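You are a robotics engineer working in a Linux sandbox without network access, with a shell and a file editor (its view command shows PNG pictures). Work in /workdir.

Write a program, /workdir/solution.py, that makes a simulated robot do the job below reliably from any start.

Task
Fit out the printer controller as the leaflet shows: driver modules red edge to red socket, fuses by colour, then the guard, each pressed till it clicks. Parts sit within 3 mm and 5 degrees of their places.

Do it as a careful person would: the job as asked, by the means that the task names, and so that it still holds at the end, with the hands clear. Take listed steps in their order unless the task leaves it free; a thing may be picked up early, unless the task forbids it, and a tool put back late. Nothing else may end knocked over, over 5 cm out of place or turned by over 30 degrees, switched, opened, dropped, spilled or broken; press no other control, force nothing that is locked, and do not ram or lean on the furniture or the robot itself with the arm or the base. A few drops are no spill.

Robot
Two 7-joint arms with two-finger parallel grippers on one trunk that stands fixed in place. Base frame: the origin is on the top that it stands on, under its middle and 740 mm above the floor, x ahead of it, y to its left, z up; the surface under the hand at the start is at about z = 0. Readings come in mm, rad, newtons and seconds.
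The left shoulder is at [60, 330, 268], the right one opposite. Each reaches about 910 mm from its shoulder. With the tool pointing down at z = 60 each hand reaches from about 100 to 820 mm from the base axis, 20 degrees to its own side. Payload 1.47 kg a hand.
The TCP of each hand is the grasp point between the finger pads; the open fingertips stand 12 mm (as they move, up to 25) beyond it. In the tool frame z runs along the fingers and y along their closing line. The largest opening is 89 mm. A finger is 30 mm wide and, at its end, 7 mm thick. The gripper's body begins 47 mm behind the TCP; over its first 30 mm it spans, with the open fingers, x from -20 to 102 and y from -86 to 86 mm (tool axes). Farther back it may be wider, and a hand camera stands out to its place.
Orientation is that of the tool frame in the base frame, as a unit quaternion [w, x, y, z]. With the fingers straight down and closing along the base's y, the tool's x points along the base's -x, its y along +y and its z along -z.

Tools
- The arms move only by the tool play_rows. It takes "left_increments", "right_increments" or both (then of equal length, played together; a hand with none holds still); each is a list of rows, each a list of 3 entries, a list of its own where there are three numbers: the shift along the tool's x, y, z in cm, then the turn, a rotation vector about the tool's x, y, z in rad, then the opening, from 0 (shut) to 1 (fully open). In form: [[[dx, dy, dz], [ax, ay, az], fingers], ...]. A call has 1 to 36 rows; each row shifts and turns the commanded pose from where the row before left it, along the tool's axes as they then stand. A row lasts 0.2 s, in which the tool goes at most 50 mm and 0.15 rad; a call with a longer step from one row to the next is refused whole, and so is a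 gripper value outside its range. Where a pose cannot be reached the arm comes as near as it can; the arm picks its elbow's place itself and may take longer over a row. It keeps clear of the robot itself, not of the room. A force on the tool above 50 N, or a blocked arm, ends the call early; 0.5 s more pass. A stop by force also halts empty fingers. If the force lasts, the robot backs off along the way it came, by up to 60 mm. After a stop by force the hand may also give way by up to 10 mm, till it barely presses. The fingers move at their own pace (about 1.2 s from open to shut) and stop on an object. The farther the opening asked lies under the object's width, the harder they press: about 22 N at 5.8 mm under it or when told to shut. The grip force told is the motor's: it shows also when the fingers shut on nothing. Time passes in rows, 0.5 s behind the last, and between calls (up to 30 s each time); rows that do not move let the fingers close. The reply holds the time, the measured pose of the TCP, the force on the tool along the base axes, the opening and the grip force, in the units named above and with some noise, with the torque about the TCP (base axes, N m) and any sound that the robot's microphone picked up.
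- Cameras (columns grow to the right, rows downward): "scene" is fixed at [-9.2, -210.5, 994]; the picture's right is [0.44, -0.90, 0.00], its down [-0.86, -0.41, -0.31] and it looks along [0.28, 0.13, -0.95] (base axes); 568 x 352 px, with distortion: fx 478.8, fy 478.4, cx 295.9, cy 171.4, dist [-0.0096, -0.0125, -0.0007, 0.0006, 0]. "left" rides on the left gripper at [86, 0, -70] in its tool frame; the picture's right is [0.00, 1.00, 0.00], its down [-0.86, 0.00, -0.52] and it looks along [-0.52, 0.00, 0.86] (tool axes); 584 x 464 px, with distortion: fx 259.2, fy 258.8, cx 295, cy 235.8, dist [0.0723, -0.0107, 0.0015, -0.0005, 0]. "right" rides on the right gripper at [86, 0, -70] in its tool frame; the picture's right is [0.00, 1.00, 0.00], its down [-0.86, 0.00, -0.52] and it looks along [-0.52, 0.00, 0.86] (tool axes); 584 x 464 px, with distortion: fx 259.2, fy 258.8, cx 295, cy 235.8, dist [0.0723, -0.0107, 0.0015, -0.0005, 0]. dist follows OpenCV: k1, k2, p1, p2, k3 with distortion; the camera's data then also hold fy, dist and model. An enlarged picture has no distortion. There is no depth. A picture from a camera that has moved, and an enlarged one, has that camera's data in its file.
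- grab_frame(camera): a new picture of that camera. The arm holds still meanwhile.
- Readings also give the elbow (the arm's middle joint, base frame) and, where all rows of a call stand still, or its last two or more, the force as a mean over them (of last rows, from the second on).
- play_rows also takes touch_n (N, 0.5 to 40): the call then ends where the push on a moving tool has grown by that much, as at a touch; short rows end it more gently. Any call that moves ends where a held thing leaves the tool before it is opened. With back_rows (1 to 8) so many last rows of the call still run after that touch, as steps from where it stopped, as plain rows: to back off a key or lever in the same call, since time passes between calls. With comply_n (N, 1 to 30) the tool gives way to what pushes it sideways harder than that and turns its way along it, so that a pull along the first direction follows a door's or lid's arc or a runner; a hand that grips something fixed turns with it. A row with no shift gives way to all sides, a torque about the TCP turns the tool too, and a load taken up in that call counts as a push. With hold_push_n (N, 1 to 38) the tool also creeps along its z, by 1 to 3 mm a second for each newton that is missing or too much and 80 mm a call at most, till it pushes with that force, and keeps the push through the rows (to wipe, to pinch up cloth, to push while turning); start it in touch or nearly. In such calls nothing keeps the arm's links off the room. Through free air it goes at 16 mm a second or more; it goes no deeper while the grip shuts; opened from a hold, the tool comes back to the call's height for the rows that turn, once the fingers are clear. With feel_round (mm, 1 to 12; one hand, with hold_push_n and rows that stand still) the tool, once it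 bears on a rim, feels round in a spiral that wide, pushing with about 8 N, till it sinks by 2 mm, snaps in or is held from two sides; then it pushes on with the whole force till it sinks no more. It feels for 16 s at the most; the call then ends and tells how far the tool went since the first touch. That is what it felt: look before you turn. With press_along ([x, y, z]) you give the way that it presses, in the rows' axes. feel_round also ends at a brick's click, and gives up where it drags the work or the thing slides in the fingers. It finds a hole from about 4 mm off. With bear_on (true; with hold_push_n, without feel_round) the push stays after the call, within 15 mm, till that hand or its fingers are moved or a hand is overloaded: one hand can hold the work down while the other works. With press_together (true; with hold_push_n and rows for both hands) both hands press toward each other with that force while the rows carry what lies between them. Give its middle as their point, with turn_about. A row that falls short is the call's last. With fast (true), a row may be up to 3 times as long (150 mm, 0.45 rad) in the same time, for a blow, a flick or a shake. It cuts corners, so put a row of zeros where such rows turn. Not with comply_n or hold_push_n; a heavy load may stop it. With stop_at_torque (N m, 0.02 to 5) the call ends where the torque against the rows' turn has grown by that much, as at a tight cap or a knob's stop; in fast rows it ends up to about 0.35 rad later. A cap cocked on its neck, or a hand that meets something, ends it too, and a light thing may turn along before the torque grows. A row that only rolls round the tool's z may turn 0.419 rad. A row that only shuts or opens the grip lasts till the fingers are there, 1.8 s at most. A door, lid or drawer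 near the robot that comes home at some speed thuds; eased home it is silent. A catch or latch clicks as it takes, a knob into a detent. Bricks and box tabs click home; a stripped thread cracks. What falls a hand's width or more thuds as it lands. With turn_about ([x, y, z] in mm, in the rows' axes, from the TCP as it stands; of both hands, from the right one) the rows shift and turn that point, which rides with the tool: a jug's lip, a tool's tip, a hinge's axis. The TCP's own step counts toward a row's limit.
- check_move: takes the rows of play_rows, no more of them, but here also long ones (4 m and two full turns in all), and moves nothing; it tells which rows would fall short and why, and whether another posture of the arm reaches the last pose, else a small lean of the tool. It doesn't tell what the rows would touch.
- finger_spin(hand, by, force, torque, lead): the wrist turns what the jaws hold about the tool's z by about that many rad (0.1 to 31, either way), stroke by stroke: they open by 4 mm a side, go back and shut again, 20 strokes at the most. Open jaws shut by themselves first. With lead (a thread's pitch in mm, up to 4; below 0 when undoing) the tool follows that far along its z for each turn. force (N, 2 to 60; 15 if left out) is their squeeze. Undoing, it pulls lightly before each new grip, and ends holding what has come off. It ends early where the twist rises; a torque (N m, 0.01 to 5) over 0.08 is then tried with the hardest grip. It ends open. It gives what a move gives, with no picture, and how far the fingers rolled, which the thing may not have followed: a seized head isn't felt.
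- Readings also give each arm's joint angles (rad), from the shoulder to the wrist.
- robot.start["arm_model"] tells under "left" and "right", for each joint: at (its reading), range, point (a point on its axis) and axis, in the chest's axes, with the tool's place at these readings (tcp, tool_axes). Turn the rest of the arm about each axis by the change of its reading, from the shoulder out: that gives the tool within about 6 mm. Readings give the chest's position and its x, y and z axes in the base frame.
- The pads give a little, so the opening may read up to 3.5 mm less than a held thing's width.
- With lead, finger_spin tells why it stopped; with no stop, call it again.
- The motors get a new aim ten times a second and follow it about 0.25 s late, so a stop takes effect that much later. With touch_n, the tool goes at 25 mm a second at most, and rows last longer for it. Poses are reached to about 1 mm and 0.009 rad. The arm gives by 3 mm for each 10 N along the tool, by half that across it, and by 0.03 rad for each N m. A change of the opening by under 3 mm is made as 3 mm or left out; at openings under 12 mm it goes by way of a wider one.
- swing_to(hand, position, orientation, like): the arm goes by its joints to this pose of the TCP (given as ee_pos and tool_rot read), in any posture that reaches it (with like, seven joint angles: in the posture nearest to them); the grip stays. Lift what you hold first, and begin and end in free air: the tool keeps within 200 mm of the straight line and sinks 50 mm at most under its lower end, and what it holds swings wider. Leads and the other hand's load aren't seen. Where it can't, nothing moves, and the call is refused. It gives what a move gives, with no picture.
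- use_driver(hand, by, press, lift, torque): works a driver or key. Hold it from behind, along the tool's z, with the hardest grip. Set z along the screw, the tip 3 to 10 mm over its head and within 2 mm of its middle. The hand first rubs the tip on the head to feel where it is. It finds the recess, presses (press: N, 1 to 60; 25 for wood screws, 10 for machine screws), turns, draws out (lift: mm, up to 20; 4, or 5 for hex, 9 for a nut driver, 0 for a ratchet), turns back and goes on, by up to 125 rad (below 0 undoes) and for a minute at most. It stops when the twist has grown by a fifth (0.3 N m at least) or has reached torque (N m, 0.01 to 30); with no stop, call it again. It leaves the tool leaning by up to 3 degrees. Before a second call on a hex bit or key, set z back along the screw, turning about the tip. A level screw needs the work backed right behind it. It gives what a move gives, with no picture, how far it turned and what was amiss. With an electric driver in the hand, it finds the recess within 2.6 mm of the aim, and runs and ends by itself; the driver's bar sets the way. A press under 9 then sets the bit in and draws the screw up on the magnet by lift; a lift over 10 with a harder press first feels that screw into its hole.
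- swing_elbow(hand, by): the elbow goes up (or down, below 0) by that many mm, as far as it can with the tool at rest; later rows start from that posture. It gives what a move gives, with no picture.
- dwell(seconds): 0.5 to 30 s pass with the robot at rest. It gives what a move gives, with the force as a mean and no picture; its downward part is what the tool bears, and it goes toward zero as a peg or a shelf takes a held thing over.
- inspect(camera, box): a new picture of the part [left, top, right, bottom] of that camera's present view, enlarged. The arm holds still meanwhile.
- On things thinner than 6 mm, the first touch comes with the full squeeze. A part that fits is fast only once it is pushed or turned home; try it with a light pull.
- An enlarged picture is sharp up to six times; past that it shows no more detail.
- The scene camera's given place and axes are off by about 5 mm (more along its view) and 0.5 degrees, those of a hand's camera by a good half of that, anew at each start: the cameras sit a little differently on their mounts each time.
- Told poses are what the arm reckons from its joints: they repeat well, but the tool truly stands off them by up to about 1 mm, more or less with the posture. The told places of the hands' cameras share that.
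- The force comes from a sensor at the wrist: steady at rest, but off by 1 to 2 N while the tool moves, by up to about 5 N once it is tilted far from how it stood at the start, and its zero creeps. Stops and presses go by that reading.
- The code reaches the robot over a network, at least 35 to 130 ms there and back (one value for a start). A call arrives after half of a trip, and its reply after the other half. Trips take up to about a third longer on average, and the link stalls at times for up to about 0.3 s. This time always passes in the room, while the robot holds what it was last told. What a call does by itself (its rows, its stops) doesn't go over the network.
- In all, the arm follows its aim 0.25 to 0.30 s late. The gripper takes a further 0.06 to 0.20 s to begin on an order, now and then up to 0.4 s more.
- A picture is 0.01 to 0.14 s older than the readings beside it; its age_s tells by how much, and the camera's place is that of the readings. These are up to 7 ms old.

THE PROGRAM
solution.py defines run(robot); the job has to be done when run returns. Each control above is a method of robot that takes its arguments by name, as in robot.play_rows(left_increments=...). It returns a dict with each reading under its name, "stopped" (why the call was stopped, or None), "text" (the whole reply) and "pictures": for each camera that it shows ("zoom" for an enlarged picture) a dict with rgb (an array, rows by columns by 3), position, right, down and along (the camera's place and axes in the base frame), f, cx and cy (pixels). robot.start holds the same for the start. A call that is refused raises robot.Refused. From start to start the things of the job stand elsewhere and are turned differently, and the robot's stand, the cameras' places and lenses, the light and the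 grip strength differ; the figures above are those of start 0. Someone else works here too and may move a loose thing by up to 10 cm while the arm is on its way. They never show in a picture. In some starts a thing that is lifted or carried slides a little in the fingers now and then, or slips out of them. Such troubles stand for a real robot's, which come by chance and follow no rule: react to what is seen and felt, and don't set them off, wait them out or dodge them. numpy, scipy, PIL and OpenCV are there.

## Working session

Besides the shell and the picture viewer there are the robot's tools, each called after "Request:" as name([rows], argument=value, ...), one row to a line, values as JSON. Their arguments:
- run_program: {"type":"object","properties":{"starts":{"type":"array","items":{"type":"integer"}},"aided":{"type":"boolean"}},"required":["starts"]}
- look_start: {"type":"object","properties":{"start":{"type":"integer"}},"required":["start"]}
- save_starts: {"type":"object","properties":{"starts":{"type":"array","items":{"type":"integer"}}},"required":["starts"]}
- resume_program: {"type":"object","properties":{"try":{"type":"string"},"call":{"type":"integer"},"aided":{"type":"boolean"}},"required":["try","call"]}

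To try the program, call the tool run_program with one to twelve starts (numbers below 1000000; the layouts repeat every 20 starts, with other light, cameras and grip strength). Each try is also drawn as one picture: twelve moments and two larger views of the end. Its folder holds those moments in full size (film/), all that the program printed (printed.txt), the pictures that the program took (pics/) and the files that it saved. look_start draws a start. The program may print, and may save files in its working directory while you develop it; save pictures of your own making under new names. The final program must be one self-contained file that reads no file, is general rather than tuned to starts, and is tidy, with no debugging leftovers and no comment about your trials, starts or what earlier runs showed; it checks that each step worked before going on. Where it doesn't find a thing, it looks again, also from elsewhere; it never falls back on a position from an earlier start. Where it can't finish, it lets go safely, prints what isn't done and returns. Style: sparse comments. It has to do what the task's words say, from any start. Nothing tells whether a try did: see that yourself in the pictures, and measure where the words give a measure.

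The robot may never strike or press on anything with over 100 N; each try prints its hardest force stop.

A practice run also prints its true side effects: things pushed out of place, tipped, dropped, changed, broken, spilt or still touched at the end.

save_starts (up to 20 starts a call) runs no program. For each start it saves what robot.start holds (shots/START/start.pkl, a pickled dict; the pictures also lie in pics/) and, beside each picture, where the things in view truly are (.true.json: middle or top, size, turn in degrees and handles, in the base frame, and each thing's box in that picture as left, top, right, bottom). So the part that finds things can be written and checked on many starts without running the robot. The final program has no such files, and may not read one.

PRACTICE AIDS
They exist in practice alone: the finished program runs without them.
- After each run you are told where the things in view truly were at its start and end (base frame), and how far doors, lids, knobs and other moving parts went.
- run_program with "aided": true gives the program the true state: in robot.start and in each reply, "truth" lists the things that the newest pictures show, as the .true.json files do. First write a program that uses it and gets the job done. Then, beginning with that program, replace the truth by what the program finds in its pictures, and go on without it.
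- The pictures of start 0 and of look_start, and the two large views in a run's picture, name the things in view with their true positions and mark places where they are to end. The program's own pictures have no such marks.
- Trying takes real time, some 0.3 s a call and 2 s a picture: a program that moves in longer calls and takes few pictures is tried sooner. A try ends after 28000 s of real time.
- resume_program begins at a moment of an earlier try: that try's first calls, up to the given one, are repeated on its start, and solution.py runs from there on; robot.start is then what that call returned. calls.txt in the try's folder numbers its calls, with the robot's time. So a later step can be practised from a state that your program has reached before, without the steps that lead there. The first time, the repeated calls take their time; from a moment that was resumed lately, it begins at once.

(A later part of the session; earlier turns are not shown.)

```bash
cd /workdir/dev; cat p6_job.py
```

```text
SEAT, STAND, LAY = AIMS = "seat", "stand", "lay"
Plan = collections.namedtuple("Plan", "part grip aims")


class Planner(Scene):
    """Chooses grips and places. A part that cannot go straight to its seat is stood up or laid out first."""

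    doubt = 0.01

    def free_spot(self, without=None):
        spots, others = SPOTS[self.arm.side], [t.shape for t in self.things() if t is not without]
        room = clearance(pose(EYE, spots), np.array([[0, 0, 20, 1, 1, 20.0]]), others, 170)
        return spots[(room - 0.3 * norm(spots - spots.mean(0), axis=1) + rng.normal(0, 4, len(spots))).argmax()]

    def seats(self, model, seat):
        return self.big[CONTROLLER].pose @ shift(seat) @ np.array(model.turns)

    def places(self, part, seat, aim):
        """Poses in which a part may be left. One that stands on its head is also left to topple over."""
        model = part.model
        if aim == SEAT:
            return self.seats(model, seat)
        if aim == STAND and "fuse" in model.name:
            poses = np.array([self.big[BOARD].pose @ shift(stand) @ T for stand in STANDS for T in model.turns])
            others = [t.shape for t in self.things() if t is not part]
            return poses[clearance(raised(poses, 7), grown(model.solid, 2), others) > -1.6]
        middle, poses = self.free_spot(part), []
        rests = np.vstack([model.rests, unit(model.rests) * rad(130)]) if part.pose[2, 2] < -0.8 else model.rests
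        for R in [EYE] if aim == STAND else turn(rests):
            for heading in rad([-125, -90, -55, 55, 90, 125] if aim == STAND else [-100, -80, 80, 100]):
                T = pose(turn(Z * (self.arm.heading(middle) + heading - np.arctan2(R[1, 2], R[0, 2]))) @ R, middle)
                poses.append(raised(T, -lowest(T, model.solid)))
        return np.array(poses)

    def strain(self, tools, hand, obstacles, steepest):
        """How awkward and tight each tool pose is; inf where it will not do."""
        lean, twist = self.arm.posture(tools)
        lean, twist = np.degrees(norm(lean, axis=-1)), np.degrees(np.abs(twist))
        costs = np.where((lean < steepest) & (twist < 155), 0.2 * (lean / 60) ** 2 + 0.2 * (twist / 155) ** 4, np.inf)
        costs += 0.4 * self.arm.flips(tools)
        for rise, least, weight in ((0, 0, 0.01), (2.5, 0.8, 0.2), (10, 0.8, 0.05), (25, 0.8, 0.05)):
            ok = np.isfinite(costs)
            gaps = self.arm.clearance(backed_off(tools[ok], rise), hand, obstacles)
            costs[ok] += np.where(gaps > least, weight * (3 - gaps), np.inf)
        return costs

    def options(self, part, seat, aim):
        """Grips by which a loose part can be picked up and left as aimed: cost, part, grip and place."""
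        model, obstacles = part.model, self.obstacles(part)
        places, steepest = self.places(part, seat, aim), 6 if aim == SEAT else 62
        for (index, hold), (spare, extra) in itertools.product(enumerate(model.holds), ((9, 0), (4.5, 0.3))):
            if aim == SEAT and not hold.for_pressing or not len(places):
                continue
            poses, costs = grips(model, index)
            width = hold.size[hold.axis]
            hand = hand_boxes(width, width + spare)
            puts = raised(places, 1.5 * (aim == LAY))[:, None] @ inv(poses)
            ok = ((puts[..., 2, 2] < -np.cos(rad(steepest))) & (lowest(puts, hand[:4]) > 0)).any(0)
            poses, puts = poses[ok], puts[:, ok]
            picks = levelled(part.pose, hold) @ inv(poses)
            costs = costs[ok] + extra + self.strain(picks, hand, obstacles + [(part.pose, hold.keep_off)], 62)
            best = np.argsort(costs + rng.normal(0, 0.08, len(costs)))[:min(160, np.isfinite(costs).sum())]
            tools = puts[:, best].reshape(-1, 4, 4)
            total = costs[best] + self.strain(tools, hand, obstacles, steepest).reshape(len(places), -1)
            if aim == STAND and "fuse" in model.name:
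                total += 0.5 * ramp(angle(tools[:, :3, :3] @ (LENS - 25 * Z), Z), 35, 70).reshape(total.shape)
            for p, g in np.argwhere(np.isfinite(total)):
                yield total[p, g], part, Grip(hold, width + spare, poses[best[g]]), places[p]

    def plan(self, parts, seat, aims, worst=np.inf):
        """The part and grip that get furthest towards the seat and that the arm can carry out."""
        arm = self.arm
        self.untwist()
        for k, aim in enumerate(aims):
            options = [option for part in parts for option in self.options(part, seat, aim)]
            options.sort(key=lambda option: option[0] + rng.normal(0, self.doubt))
            refused = np.zeros((0, 2, 4, 4))
            for cost, part, grip, place in options:
                if cost > (worst if aim == aims[-1] else 2.4) or len(refused) > 25:
                    break
                pick, put = both = np.stack([levelled(part.pose, grip.hold), place]) @ inv(grip.pose)
                if (np.abs((refused - both) * (60, 60, 60, 1)).max((1, 2, 3)) < 20).any():
                    continue
                arm.opening = grip.opening
                there, on = self.route(arm.aim, pick), self.route(pick, put, Thing(part.model, grip.pose))
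                if there and on and arm.reaches(*there, pick, *on, put):
                    return Plan(part, grip, aims[k:])
                refused = np.concatenate([refused, both[None]])
        return None

    def shoves(self, part):
        """Strokes of the shut fingers that push a part out into free room: cost, first and last tool pose."""
        obstacles, hand = self.obstacles(part), hand_boxes(0, 0)
        points = apply(part.pose, corners(part.model.solid)).reshape(-1, 3)
        low, high = points[:, 2].min(), points[:, 2].max()
        ways = turn(np.outer(rad(np.arange(0, 360, 15)), Z)) @ X
        for way in ways:
            path = shift(np.outer(np.arange(3, 31, 3), way) + 1.5 * Z) @ part.pose
            if clearance(path, part.model.solid, obstacles).min() < 0:
                continue
            ring = (part.centre + 30 * way + 25 * ways) * (1, 1, 0) + (low + 3) * Z
            crowded = np.mean(clearance(shift(ring), np.zeros((1, 6)), obstacles) < 0)
            crowded += 0.3 * (1 - way @ unit(SPOTS[self.arm.side].mean(0) - part.centre))
            behind = (part.centre - way * (((part.centre - points) @ way).max() + 2.5)) * (1, 1, 0)
            for quarter, aside, z in itertools.product(range(4), (0, 7, -7), np.arange(low + 1, high - 1.5, 1.5)):
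                R = turn(Z * (np.arctan2(way[1], way[0]) + quarter * np.pi / 2)) @ DOWN
                at = behind - way * (7 if quarter % 2 else 15) + aside * np.cross(Z, way) + Z * (z + fingertip(0))
                stroke = pose(R, at + np.outer(np.linspace(0, 32, 5), way))
                if abs(self.arm.posture(stroke[0])[1]) < 2.6 and self.arm.clearance(stroke, hand, obstacles).min() > 0.8:
                    yield crowded + (z - low) / (high - low) + abs(aside) / 20 + 0.2 * (quarter % 2 == 0), *stroke[::4]


class Job(Planner):
    """Picks, carries, sets down and presses, and checks each step."""

    def __init__(self, robot):
        super().__init__(robot)
        self.course, self.stale, self.checked, self.rest, self.worst = None, False, set(), None, None

    def steer(self, goal, within=0.4):
        """Moves to a near goal. The joints stick a little, so a miss is mended by going up and down again."""
        self.go(goal, step=4, touch_n=4)
        for _ in range(5):
            miss = (goal - self.arm.pose)[:3, 3] * (1, 1, 0)
            if norm(miss) > within:
                aim = shift(0.4 * miss) @ self.arm.aim
                self.go(raised(aim, 5), aim, step=2.6)

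    def sink(self, goal):
        """Moves slowly to the goal or to a touch, and eases off till the hand barely presses."""
        arm, self.rest = self.arm, self.arm.force
        arm.move(goal, step=1, touch_n=3.5)
        for _ in range(3):
            if (arm.force - self.rest)[2] > 0.7:
                arm.move(raised(arm.aim, (arm.force - self.rest)[2] / 2.5), step=1)

    def shove(self, part):
        """Pushes a part that cannot be gripped well out into free room. False if there is no way to."""
        arm, arm.opening = self.arm, 0
        for _, first, last in sorted(self.shoves(part), key=lambda shove: shove[0] + rng.normal(0, self.doubt))[:20]:
            way = self.route(arm.aim, first)
            if way and arm.reaches(*way, first, last) and self.travel(raised(first, 25)):
                self.steer(raised(first, 10), 0.6)
                self.sink(raised(arm.aim, (first - arm.pose)[2, 3]))
                arm.move(shift((last - first)[:3, 3]) @ arm.aim, step=2, touch_n=3.5)
                self.go(shift((first - last)[:3, 3] / 10) @ arm.aim, raised(arm.aim, 25), step=5)
                self.loose.remove(part)
                self.examine(part.centre + (last - first)[:3, 3])
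                return True
        return False

    def grasp(self, plan):
        arm, part, grip = self.arm, plan.part, plan.grip
        model, hold, arm.opening = part.model, grip.hold, grip.opening
        if not self.travel(backed_off(levelled(part.pose, hold) @ inv(grip.pose), 25)):
            raise Trouble(f"there is no way to the {model.name}")
        views = self.sights([arm.zoom(part.centre, 0.75 * model.span)], part)
        T, share = track(model, part.pose, views, LEVEL * (2, 2, 0, 0, 0, 0.05))
        if share < 0.45 or apart(T, part.pose, model.centre)[0] > 3:
            raise Trouble(f"the {model.name} is no longer where it was")
        part.pose = T
        goal, width = levelled(part.pose, hold) @ inv(grip.pose), hold.size[hold.axis]
        fingers = finger_boxes(grip.opening, grip.opening)
        to_touch = clearance(backed_off(goal, -2)[None], fingers, self.obstacles(part))[0] < -0.2
        self.steer(backed_off(goal, 10), 0.6)
        self.sink(backed_off(arm.aim, -apart(arm.pose, goal)[0] - 3.5 * to_touch))
        if apart(arm.pose, goal)[0] > 4.2 or (arm.pose - goal)[2, 3] > 2.5:
            raise Trouble(f"the fingers met something on their way to the {model.name}")
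        arm.jaws(width - 10)
        if not -3 < arm.width - width < 1.5:
            raise Trouble(f"the fingers did not close squarely on the {model.name}")
        self.course = plan

    def pick(self, plan):
        arm, part = self.arm, plan.part
        self.grasp(plan)
        self.loose.remove(part)
        self.held = Thing(part.model, arm.pose @ centred(inv(arm.pose) @ part.pose, plan.grip.hold, arm.middle), arm)
        self.go(backed_off(arm.aim, 25), step=5)
        self.go(raised(arm.aim, 20), step=10)
        self.check_held()

    def look_at_held(self, lower=0):
        arm, part = self.arm, self.held
        points = [(apply(part.pose, point), span) for point, span in part.model.sights]
        return [arm.zoom(point - Z * lower, span) for point, span in points if norm(point - apply(arm.pose, LENS)) < 160]

    def check_held(self, views=None):
        """Measures anew how the part lies in the fingers. It can slide and turn between the pads."""
        arm, part, hold = self.arm, self.held, self.course.grip.hold
        if not arm.gripping:
            raise Trouble(f"the {part.model.name} has left the fingers")
        x, y, z = arm.pose[:3, :3].T
        slides = np.array([[*(2 * z), 0, 0, 0], [*(0.8 * x), 0, 0, 0], [*(0.4 * y), 0, 0, 0], [0, 0, 0, *(0.08 * y)]])
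        squared = arm.pose @ centred(part.local, hold, arm.middle)
        T, share = track(part.model, squared, self.sights(views or self.look_at_held(), part), slides)
        if share < 0.34:
            raise Trouble(f"the {part.model.name} does not lie in the fingers as it should")
        if share > 0.7:
            arm.middle += 0.5 * (apply(inv(arm.pose) @ T, hold.centre)[1] - arm.middle)
        moved = norm(apply(T, corners(part.model.bulk)) - apply(part.pose, corners(part.model.bulk)), axis=2).max()
        part.pose = T if moved > 0.4 else arm.pose @ centred(part.local, hold, arm.middle)

    def let_go(self):
        arm = self.arm
        arm.jaws(max(self.course.grip.opening, arm.width + 4))
        self.held = None
        self.go(backed_off(arm.aim, 25), step=5)

    def check_base(self, base, views):
        """Measures anew where the controller or the board lies."""
        free = UPRIGHT if base.model is CONTROLLER else LEVEL
        T, share = refit(base.model, base.pose, self.sights(views, base), free * (1.8, 1.8, 0.4, 0, 0, 0.008),
                         tries=20, reaches=(3, 2, 1.3, 0.8, 0.5, 0.4), free=free, firmness=3)
        if share < 0.4:
            raise Trouble(f"the {base.model.name} is no longer where it was")
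        base.pose = T

    def line_up(self, base, local):
        """Brings the held part just over its place on a big thing, judging both in the same pictures."""
        arm, part = self.arm, self.held
        for look in range(3):
            views = self.look_at_held(12 * (look == 0))
            self.check_held(views)
            self.check_base(base, views)
            over = raised(base.pose @ local, part.model.prongs + (7 if part.model is GUARD else 3))
            if norm((over - part.pose)[:2, 3]) > 0.5 or max(apart(over, part.pose)) > 1.3:
                goal = over @ inv(part.local)
                if apart(goal, arm.pose)[1] > 6:
                    raise Trouble(f"the {part.model.name} has turned in the fingers")
                self.steer(goal)
            elif look:
                break
        return base.pose @ local

    def height_over(self, place):
        return (self.held.pose - place)[2, 3]

    def leave(self):
        """Lets go of a part that has been set down, and sees how it has come to lie."""
        near = self.held.centre
        self.let_go()
        if not self.examine(near):
            raise Trouble("the part is not where it was set down")

    def lay(self, place):
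        self.check_held()
        self.steer(raised(place, 7) @ inv(self.held.local), 2)
        self.sink(raised(self.arm.aim, -self.height_over(place) - 3))
        if self.height_over(place) > 5:
            raise Trouble(f"the {self.held.model.name} met something as it was set down")
        self.leave()

    def stand_fuse(self, place):
        """Sets the fuse into a stand, probing across the slot. The first touch tells how far off it was seen."""
        arm, part, board = self.arm, self.held, self.big[BOARD]
        place, rim = self.line_up(board, inv(board.pose) @ place), part.model.prongs
        for k, offset in enumerate((0, 0, 0.7, -0.7, 1.4, -1.4, 2.1, -2.1)):
            if k:
                self.go(raised(arm.aim, 3), step=3)
                self.steer(raised(place, rim + 3) @ shift(Y * offset) @ inv(part.local), 0.3)
            self.sink(raised(arm.aim, -self.height_over(place) - 0.5))
            if self.height_over(place) < 3:
                return self.leave()
            if not k:
                sight = part.centre - apply(arm.pose, LENS)
                part.pose = shift(sight / sight[2] * np.clip(rim + 0.3 - self.height_over(place), -1.5, 1.5)) @ part.pose
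        self.course = self.course._replace(aims=[LAY])
        raise Trouble("the fuse does not go into the stand")

    def insert(self, place, seat):
        """Presses the held part into its seat and lets go. On the rim it first feels round for the holes."""
        arm, part, controller = self.arm, self.held, self.big[CONTROLLER]
        local, prongs = inv(controller.pose) @ place, part.model.prongs
        for _ in range(3):
            place, clicks = self.line_up(controller, local), arm.clicks
            self.sink(raised(arm.aim, -self.height_over(place) - 1))
            if self.height_over(place) > prongs + 4:
                break
            arm.bear(6, self.rest)
            if self.height_over(place) > prongs - 2:
                arm.bear(1, self.rest)
                arm.feel_round()
            if arm.clicks == clicks and self.height_over(place) < prongs - 2 and apart(part.pose, place)[0] < prongs - 1:
                arm.bear(19, self.rest)
            arm.bear(1, self.rest)
            if arm.clicks > clicks:
                self.fitted[seat] = Thing(part.model, place, controller)
                return self.let_go()
            self.go(raised(arm.aim, prongs + 6), step=3)
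        self.course = self.course._replace(aims=self.course.aims[1:])
        raise Trouble(f"the {part.model.name} does not click home")

    def deliver(self, seat):
        """Leaves the held part as far on its way as the grip allows."""
        arm, part = self.arm, self.held
        hand = hand_boxes(arm.width, self.course.grip.opening)
        for aim in self.course.aims:
            places = self.places(part, seat, aim)
            tools = places @ inv(part.local)
            costs = self.strain(raised(tools, 2.5), hand, self.obstacles(), 12 if aim == SEAT else 68)
            for k in np.argsort(costs + rng.normal(0, self.doubt, len(costs)))[:np.isfinite(costs).sum()]:
                way = self.route(arm.aim, tools[k])
                if way and arm.reaches(*way, tools[k]) and self.travel(raised(tools[k], part.model.prongs + 22)):
                    if aim == SEAT:
                        return self.insert(places[k], seat)
                    if aim == STAND and "fuse" in part.model.name:
                        return self.stand_fuse(places[k])
                    return self.lay(places[k])
        self.put_aside()

    def reach_over(self, point):
        """Brings the TCP to a point with the fingers straight down, at any twist that gets there."""
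        if not any(self.travel(self.arm.tool(point, twist)) for twist in rad([0, 60, -60, 120, -120])):
            raise Trouble(f"the {self.arm.side} arm finds no way")

    def put_aside(self):
        """Sets down by touch a part that is held in an unknown or useless way."""
        self.reach_over(self.free_spot() + Z * 70)
        self.sink(raised(self.arm.aim, -48))
        self.held.pose = self.arm.pose @ shift(Z * 20)
        self.leave()

    def take(self, model, seat):
        """Picks up a part of the model or, where none can be gripped, makes room for that."""
        if self.stale or not any(part.model is model for part in self.loose):
            self.survey(model)
        self.stale, parts = False, [part for part in self.loose if part.model is model]
        seats = self.seats(model, seat)
        there = [part for part in parts if any(np.less(apart(part.pose, T), (5, 10)).all() for T in seats)]
        if there or not parts:
            # In its seat a part is easily overlooked among the controller's own colours.
            self.loose = [part for part in self.loose if part not in there]
            self.fitted[seat] = Thing(model, there[0].pose if there else seats[0], self.big[CONTROLLER])
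            return
        plan = self.plan(parts, seat, [SEAT] if model is GUARD else AIMS, self.worst)
        self.worst += 0.3 * (not plan)
        if not plan and model is not GUARD:
            if any(self.shove(part) for part in parts):
                return
            near = [other for other in self.loose if any(norm(other.centre - part.centre) < 45 for part in parts)]
            plan = self.plan(near, seat, [LAY])
        if not plan:
            raise Trouble(f"the {model.name} cannot be gripped where it lies")
        self.pick(plan)

    def is_home(self, seat):
        """Measures from two sides how a part sits in its seat. One that is not there counts as loose again."""
        part, controller, views = self.fitted[seat], self.big[CONTROLLER], []
        model = part.model
        for view in self.glimpses(part.centre, 1.3 * model.span, part):
            if model is not GUARD:
                before = controller.pose
                self.check_base(controller, [view])
                for earlier in views:
                    earlier.pose = controller.pose @ inv(before) @ earlier.pose
            views.append(view)
            if len(views) < 2:
                continue
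            sights = self.sights(views, part)
            T, share = track(model, part.pose, sights, np.eye(6) * (1, 1, 3, 0.04, 0.04, 0.02))
            T, score = way_round(model, fit_edges(model, T, sights, (0.6, 0.4), firmness=0.3)[0], sights)
            place = min(self.seats(model, seat), key=lambda place: apart(T, place)[1])
            (off, turned), high = apart(T, place), (T - place)[2, 3]
            if share > 0.5 and score > 0 and high < model.prongs - 1.5 and off < model.prongs and turned < 12:
                part.pose = T
                return high < 1.6 and turned < 4.2 and (off < 2.9 or model is GUARD)
            if len(views) > 3:
                break
        del self.fitted[seat]
        raise Trouble(f"the {model.name} is not in its seat")

    def secure(self, seat):
        """Makes sure that a part is home, gripping it and pressing again while it is not."""
        part = self.fitted[seat]
        for _ in range(3):
            if self.is_home(seat):
                return
            plan = self.plan([part], seat, [SEAT])
            if plan:
                self.grasp(plan)
                self.arm.bear(21, self.rest)
                self.arm.bear(1, self.rest)
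                self.let_go()
        raise Trouble(f"the {part.model.name} does not go home")

    def back_away(self):
        """Rises clear of the table, with what the fingers still hold."""
        arm = self.arm
        arm.aim = arm.pose
        if not (self.held and arm.gripping):
            self.held = None
            arm.jaws(arm.width + 5)
        if arm.pose[2, 3] < 150:
            arm.move(backed_off(arm.aim, 25), step=5)
            arm.move(raised(arm.aim, 30), step=10)

    def recover(self, model, seat):
        """Backs away and finds the big things anew. A part lost over its seat is first sought there."""
        if self.held and self.held.model is model and not self.arm.gripping:
            place = self.seats(model, seat)[0]
            if apart(self.held.pose, place)[0] < 40:
                self.fitted[seat] = Thing(model, place, self.big[CONTROLLER])
        self.back_away()
        if self.held and model is GUARD:
            self.put_aside()
        if self.held or seat in self.fitted:
            next(self.overviews())
        if self.held:
            try:
                self.check_held()
            except Trouble:
                self.put_aside()

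    def fit(self, model, seat):
        """Gets one part home, trying anew after each trouble. False if it has to give up."""
        troubles, unsure, self.worst = 0, False, 1.6
        self.checked.discard(seat)
        for attempt in range(36):
            self.doubt = 0.01 + 0.015 * attempt
            try:
                if unsure:
                    self.recover(model, seat)
                unsure = False
                self.use(self.right if model is GUARD else self.left)
                if self.arm.mount is MOUNT:
                    self.calibrate()
                if seat not in self.fitted and not self.held:
                    self.take(model, seat)
                if self.held:
                    self.deliver(seat)
                if seat in self.fitted:
                    self.secure(seat)
                    self.checked.add(seat)
                    return True
            except (Trouble, self.arm.robot.Refused) as trouble:
                print("trying again:", trouble)
                unsure, self.stale, troubles = True, True, troubles + 1
                if troubles > 7:
                    break
        return False

    def finish(self):
        """Sets down whatever is still held and takes the hand out of the way."""
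        for step in (self.back_away, lambda: self.held and self.put_aside(), self.park):
            try:
                step()
            except (Trouble, self.arm.robot.Refused) as trouble:
                print("while leaving:", trouble)


def run(robot):
    job = Job(robot)
    # The small parts are all checked once more before the guard covers them.
    done = all(job.fit(model, seat) for model, seat in STEPS[:-1] + STEPS)
    job.finish()
    if done:
        print("All parts and the guard are home.")
    else:
        print("Not done:", ", ".join(model.name for model, seat in STEPS if seat not in job.checked))
```

```bash
cd /workdir/dev; cat x_common.py x6.py x7.py t_common.py lg.sh lg2.sh pics.py build.sh ed.py
```

```text
import pickle
_n=[0]
LOG=open('log.txt','w',buffering=1) if __import__('os').getcwd()!='/workdir/dev' else __import__('sys').stdout
def keep(name,obj):
    pickle.dump(obj,open(f'{_n[0]:03d}_{name}.pkl','wb')); _n[0]+=1
class Spy:
    def __init__(s,robot): s.r=robot; s.start=robot.start; s.Refused=robot.Refused; s.truth={}; s.last=robot.start; s.n=0; s.seen={}
    def __getattr__(s,k):
        def f(**a):
            r=getattr(s.r,k)(**a); s.n+=1
            if k in('inspect','grab_frame'):
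                keep('zoom',dict(s.last,**r,camera=a['camera'])); s.truth=r.get('truth')
                for t in s.truth or []: s.seen[(t['name'],tuple(t['centre']))]=t
            elif k!='check_move':
                s.last=r; side='left' if 'left_increments' in a or a.get('hand')=='left' else 'right'
                o={x:y for x,y in a.items() if 'increments' not in x}
                extra={k:v for k,v in r.items() if not k.startswith(('left','right','chest','truth','text','pictures','time','stopped','arm_model'))}
                print(f"[{s.n}] {side[0]} {len(a.get(side+'_increments',[]))} {o or ''} t={r['time']:.1f} p={r[side+'_ee_pos']} w={r[side+'_width']}/{r[side+'_grip_force']:.0f} F={r[side+'_wrist_force']} el={r[side+'_elbow'][2]:.0f} q={np.round(r[side+'_joint angles'],1).tolist()} {r['stopped'] or ''} {extra or ''}",file=LOG)
            else:
                bad=[v for x,v in r.items() if 'fall short' in x and v]
                if bad: print(f'[{s.n}] check: {str(bad)[:200]}',file=LOG)
            return r
        return f
def show(T): return f"{T[:3,3].round(2)} r{np.degrees(turn_vector(T[:3,:3])).round(2)}"
def state(j,name='state'):
    f=lambda ts:[(t.model.name,t.pose) for t in ts]
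    pickle.dump(dict(big=f(j.big.values()),loose=f(j.loose),fitted=f(j.fitted.values()),mounts={a.side:(a.mount,a.gains) for a in (j.left,j.right)}),open(name+'.pkl','wb'))
NAMES={'blue module':'blue driver module','gold module':'gold driver module','red fuse':'red blade fuse','blue fuse':'blue blade fuse','orange guard':'board guard','controller':'printer controller','board':'module board','leaflet':'controller leaflet'}
def compare(j,r):
    out=[]
    for t in j.things():
        c=apply(t.pose,corners(np.vstack([t.model.solid,t.model.glass]))).reshape(-1,3)
        l=corners(t.model.solid).reshape(-1,3); c=apply(t.pose,(l.min(0)+l.max(0))/2)
        if t.model is LEAFLET: c=apply(t.pose,[0,148.5,0])
        if t.model in (CONTROLLER,BOARD): c=t.centre
        cand=[x for x in r.seen.values() if x['name']==NAMES[t.model.name]]
        if not cand: out.append(f'{t.model.name} ?'); continue
        x=min(cand,key=lambda x:norm(c-x['centre']))
        out.append(f"{t.model.name} {(c-x['centre']).round().astype(int).tolist()} {angle(t.pose[:3,2],Z):.0f}/{x['tilt']}")
    print('; '.join(out), '| missing',[m.name for m in j.missing()])
np.set_printoptions(suppress=True)
_tr=[]
def trace(cls,name,fmt=lambda a,r:''):
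    f=getattr(cls,name)
    def g(self,*a,**k):
        import time
        t=time.time(); print(f'> {name} z#{_n[0]}',file=LOG)
        try: r=f(self,*a,**k)
        except Trouble as e:
            if not hasattr(e,'told'): _tr.append(str(e))
            if len(_tr)>3 and len(set(_tr[-4:]))==1 and 'seen' in _tr[-1]: print('ABORT',e); raise SystemExit
            if not hasattr(e,'told'): e.told=1; print(f'!!! TROUBLE in {name}: {e} z#{_n[0]-1}',file=LOG); state(self,f'trouble{_n[0]}')
            raise
        print(f'< {name} {time.time()-t:.0f}s {fmt(self,a,r)}',file=LOG); return r
    setattr(cls,name,g)
def spy_fn(name,fmt):
    f=globals()[name]
    def g(*a,**k):
        r=f(*a,**k); s=fmt(a,k,r)
        if s: print('   '+s+f' zoom#{_n[0]-1}',file=LOG)
        return r
    globals()[name]=g
_d=lambda a,f:f'{a[0].name} {f[1]:.2f} d={(apply(f[0],a[0].centre)-apply(a[1],a[0].centre)).round(2)} {apart(f[0],a[1])[1]:.1f}deg'
spy_fn('find_part',lambda a,k,f:f'find {a[0].name} {len(a[2])} {a[1].round()} {f[1]:.2f} {f[2]:.0f} tilt {angle(f[0][:3,2],Z):.0f}')
spy_fn('refit',lambda a,k,f:'refit '+_d(a,f) if k.get('firmness')==3 else '')
spy_fn('track',lambda a,k,f:'track '+_d(a,f))
spy_fn('locate',lambda a,k,f:f'locate {a[0].name} {f[1]:.2f} {f[2]:.0f} {f[0][:3,3].round()}')
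def fplan(j,a,r):
    state(j,f'plan{_n[0]}')
    if not r: return 'NONE'
    part,g,aim=r; l,t=j.arm.posture(part.pose@inv(g.pose))
    print(f'   grip force {j.arm.reply[j.arm.side+"_grip_force"]}',file=LOG) if 0 else 0
    return f'{part.model.name} at {part.centre.round()} tilt {angle(part.pose[:3,2],Z):.0f} -> {aim[0]} axis {g.hold.axis} w {g.hold.size[g.hold.axis]} open {g.opening} lean {np.degrees(norm(l)):.0f} twist {np.degrees(t):.0f} hold at {apply(g.pose,g.hold.centre).round(1)} phi {angle(g.pose[:3,2],-Z):.0f}'
trace(Job,'plan',fplan)
for n in ('survey','pick','deliver','insert','stand_fuse','lay','calibrate','put_aside','secure','take','recover','use','shove'): trace(Job,n,lambda j,a,r:'')
trace(Job,'line_up',lambda j,a,r:f'miss {(r-j.held.pose)[:3,3].round(2)} {apart(r,j.held.pose)[1]:.1f}deg')
trace(Job,'check_held',lambda j,a,r:f'G {apply(j.held.local,j.course.grip.hold.centre).round(1)} turned {apart(j.held.local,j.course.grip.pose)[1]:.1f}')
trace(Job,'is_home',lambda j,a,r:f'{r} off {(j.fitted[a[0]].local[:3,3]-a[0]).round(2)} tilt {angle(j.fitted[a[0]].local[:3,2],Z):.1f}')
_h=Job.height_over
def _ho(j,p):
    r=_h(j,p); print(f'   height {r:.2f}',file=LOG); return r
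Job.height_over=_ho
_run=run
def run(robot):
    import time
    r=Spy(robot); t0=time.time(); jobs=[]
    init=Job.__init__
    def keep_job(j,*a): init(j,*a); jobs.append(j)
    Job.__init__=keep_job
    _run(r); j=jobs[0]
    state(j)
    print(f'{time.time()-t0:.0f}s real, {j.arm.reply["time"]:.0f}s sim, {_n[0]} pictures')
import sys,glob,pickle,time,os
sys.path.insert(0,'/workdir/dev')
for _p in sorted(glob.glob('/workdir/dev/p[0-9]_*.py')): exec(compile(open(_p).read(),_p,'exec'))
from show import grid as mosaic, load
def L(s,name,k=0):
    f=sorted(glob.glob(f'/workdir/runs/00[56]_start{s}/*_{name}.pkl'))
    f=[x for x in f if not '005_start30' in x][k]
    r=pickle.load(open(f,'rb')); return r,list(r['pictures'].values())[0]
def start_of(s): return pickle.load(open(sorted(glob.glob(f'/workdir/runs/00[56]_start{s}/start.pkl'))[-1],'rb'))
def overlay(v,items,up=1,crop=None):
    im=cv2.resize((255*(np.clip(v.rgb,0,255)/255.)**0.7).astype(np.uint8),None,fx=up,fy=up,interpolation=cv2.INTER_CUBIC)
    for m,T in items:
        P=apply(T,m.contour(apply(inv(T),v.eye))[0]); P=P[v.clear(P)]
        for x,y in (v.project(P)+.5)*up-.5:
            if abs(x)<5000 and abs(y)<5000: cv2.circle(im,(int(round(x)),int(round(y))),1,(0,255,255),-1)
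    if crop: 
        h,w=im.shape[:2]; im=im[int(h*crop):int(h*(1-crop)),int(w*crop):int(w*(1-crop))]
    return np.ascontiguousarray(im)
exec(open('/workdir/dev/x_common.py').read())
def toolpose(r,side='left'): return pose(Rotation.from_quat(np.roll(r[side+'_tool_rot'],-1)).as_matrix(),r[side+'_ee_pos'])
def mkview(r,p=None,side='left',mount=MOUNT,gains=1.0):
    p=p or list(r['pictures'].values())[0]; T=toolpose(r,side)
    return View(p,T@mount,gains,[(T,sight_boxes(r[side+"_width"]))])
M0=MOUNT@pose(turn(rad([0.01,-0.21,0.14])),[-0.37,1.86,1.86])
MODELS={m.name:m for m in (CONTROLLER,BOARD,LEAFLET,GUARD,BLUE_MODULE,GOLD_MODULE,RED_FUSE,BLUE_FUSE)}
class Fake:
    def __init__(s,start): s.start=start
def scene_of(run,name='state',cls=None):
    d=glob.glob(f'/workdir/runs/{run}*')[0]; st=pickle.load(open(f'{d}/{name}.pkl','rb'))
    j=(cls or Scene)(Fake(load(run,0)[0])); j.arm=j.left
    for n,T in st['big']: j.big[MODELS[n]]=Thing(MODELS[n],T)
    for a in (j.left,j.right): a.mount,a.gains=st['mounts'][a.side]
    j.found=[Thing(MODELS[n],T) for n,T in st['loose']]
    return j
def rv(j,run,i):
    r,p=load(run,i); a=j.left if r['camera']=='left' else j.right
    return mkview(r,p,a.side,a.mount,a.gains)
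def truth_near(run,i,model,T):
    l=corners(model.bulk).reshape(-1,3); c=apply(T,(l.min(0)+l.max(0))/2)
    x=min([t for t in load(run,i)[0]['truth'] if 'driver' in t['name'] or 'fuse' in t['name'] or t['name']=='board guard'],key=lambda t:norm(c-t['centre']))
    good=x['name']==NAMES[model.name] and norm((c-x['centre'])-(0,0,.8))<1.8 and abs(angle(T[:3,2],Z)-x['tilt'])<3
    return good,f"{x['name']} {(c-x['centre']).round().astype(int).tolist()} {angle(T[:3,2],Z):.0f}/{x['tilt']}"
#!/bin/bash
# lg.sh RUN [tail n] : compact log
f=$(ls -d /workdir/runs/$1*|head -1)/log.txt
sed -E "s/ el=[0-9]+ q=\[[^]]*\]//; s/\{'touch_n': ([0-9.]+)\}/T\1/; s/stopped in row ([0-9]+) \((left|right) hand\):/STOP\1/; s/; the commanded pose.*//; s/the left tool went since the first touch/went/" $f | grep -v '^>' | cut -c1-${W:-190}
#!/bin/bash
# without the surveys
W=${W:-150} /workdir/dev/lg.sh $1 >/dev/null
f=$(ls -d /workdir/runs/$1*|head -1)/log.txt
sed -E "s/ el=[0-9]+ q=\[[^]]*\]//; s/\{'touch_n': ([0-9.]+)\}/T\1/; s/stopped in row ([0-9]+) \((left|right) hand\):/STOP\1/; s/; the commanded pose[^{]*//; s/the (left|right) tool went since the first touch/went/; s/ the force on the tool changed by as much as was asked//; s/\{'hold_push_n': ([0-9]+)(, 'feel_round': [0-9.]+)?\}/PUSH\1/; s/ t=[0-9.]+//; s/it sank and bears again, or is held from two sides/sank/; s/ +/ /g" $f | awk '/^> survey/{s=1} /^< survey|TROUBLE/{s=0} !s' | grep -v -E '^>|check:|^< (take|deliver|pick|recover|use|lay)|\] [lr] 6 p|w=88' | cut -c1-${W:-150}
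import sys
from show import *
ims=[];lab=[]
for a in sys.argv[3:]:
    run,ids=a.split(':')
    for i in ids.split(','): ims.append(load(run,i)[1]['rgb']); lab.append(f'{run} {i}')
grid(ims,'/workdir/v/a.png',int(sys.argv[1]),float(sys.argv[2]),lab)
#!/bin/bash
# build.sh [extra files] -> /workdir/solution.py
cd /workdir/dev; cat p[0-9]_*.py "$@" > ../solution.py
def sub(fn,*pairs):
    s=open(fn).read()
    for a,b in pairs:
        if isinstance(a,tuple):
            i=s.index(a[0]); k=s.index(a[1],i) if a[1] else len(s); s=s[:i]+b+s[k:]
        else:
            assert s.count(a)==1,(fn,a,s.count(a)); s=s.replace(a,b)
    open(fn,'w').write(s)
```

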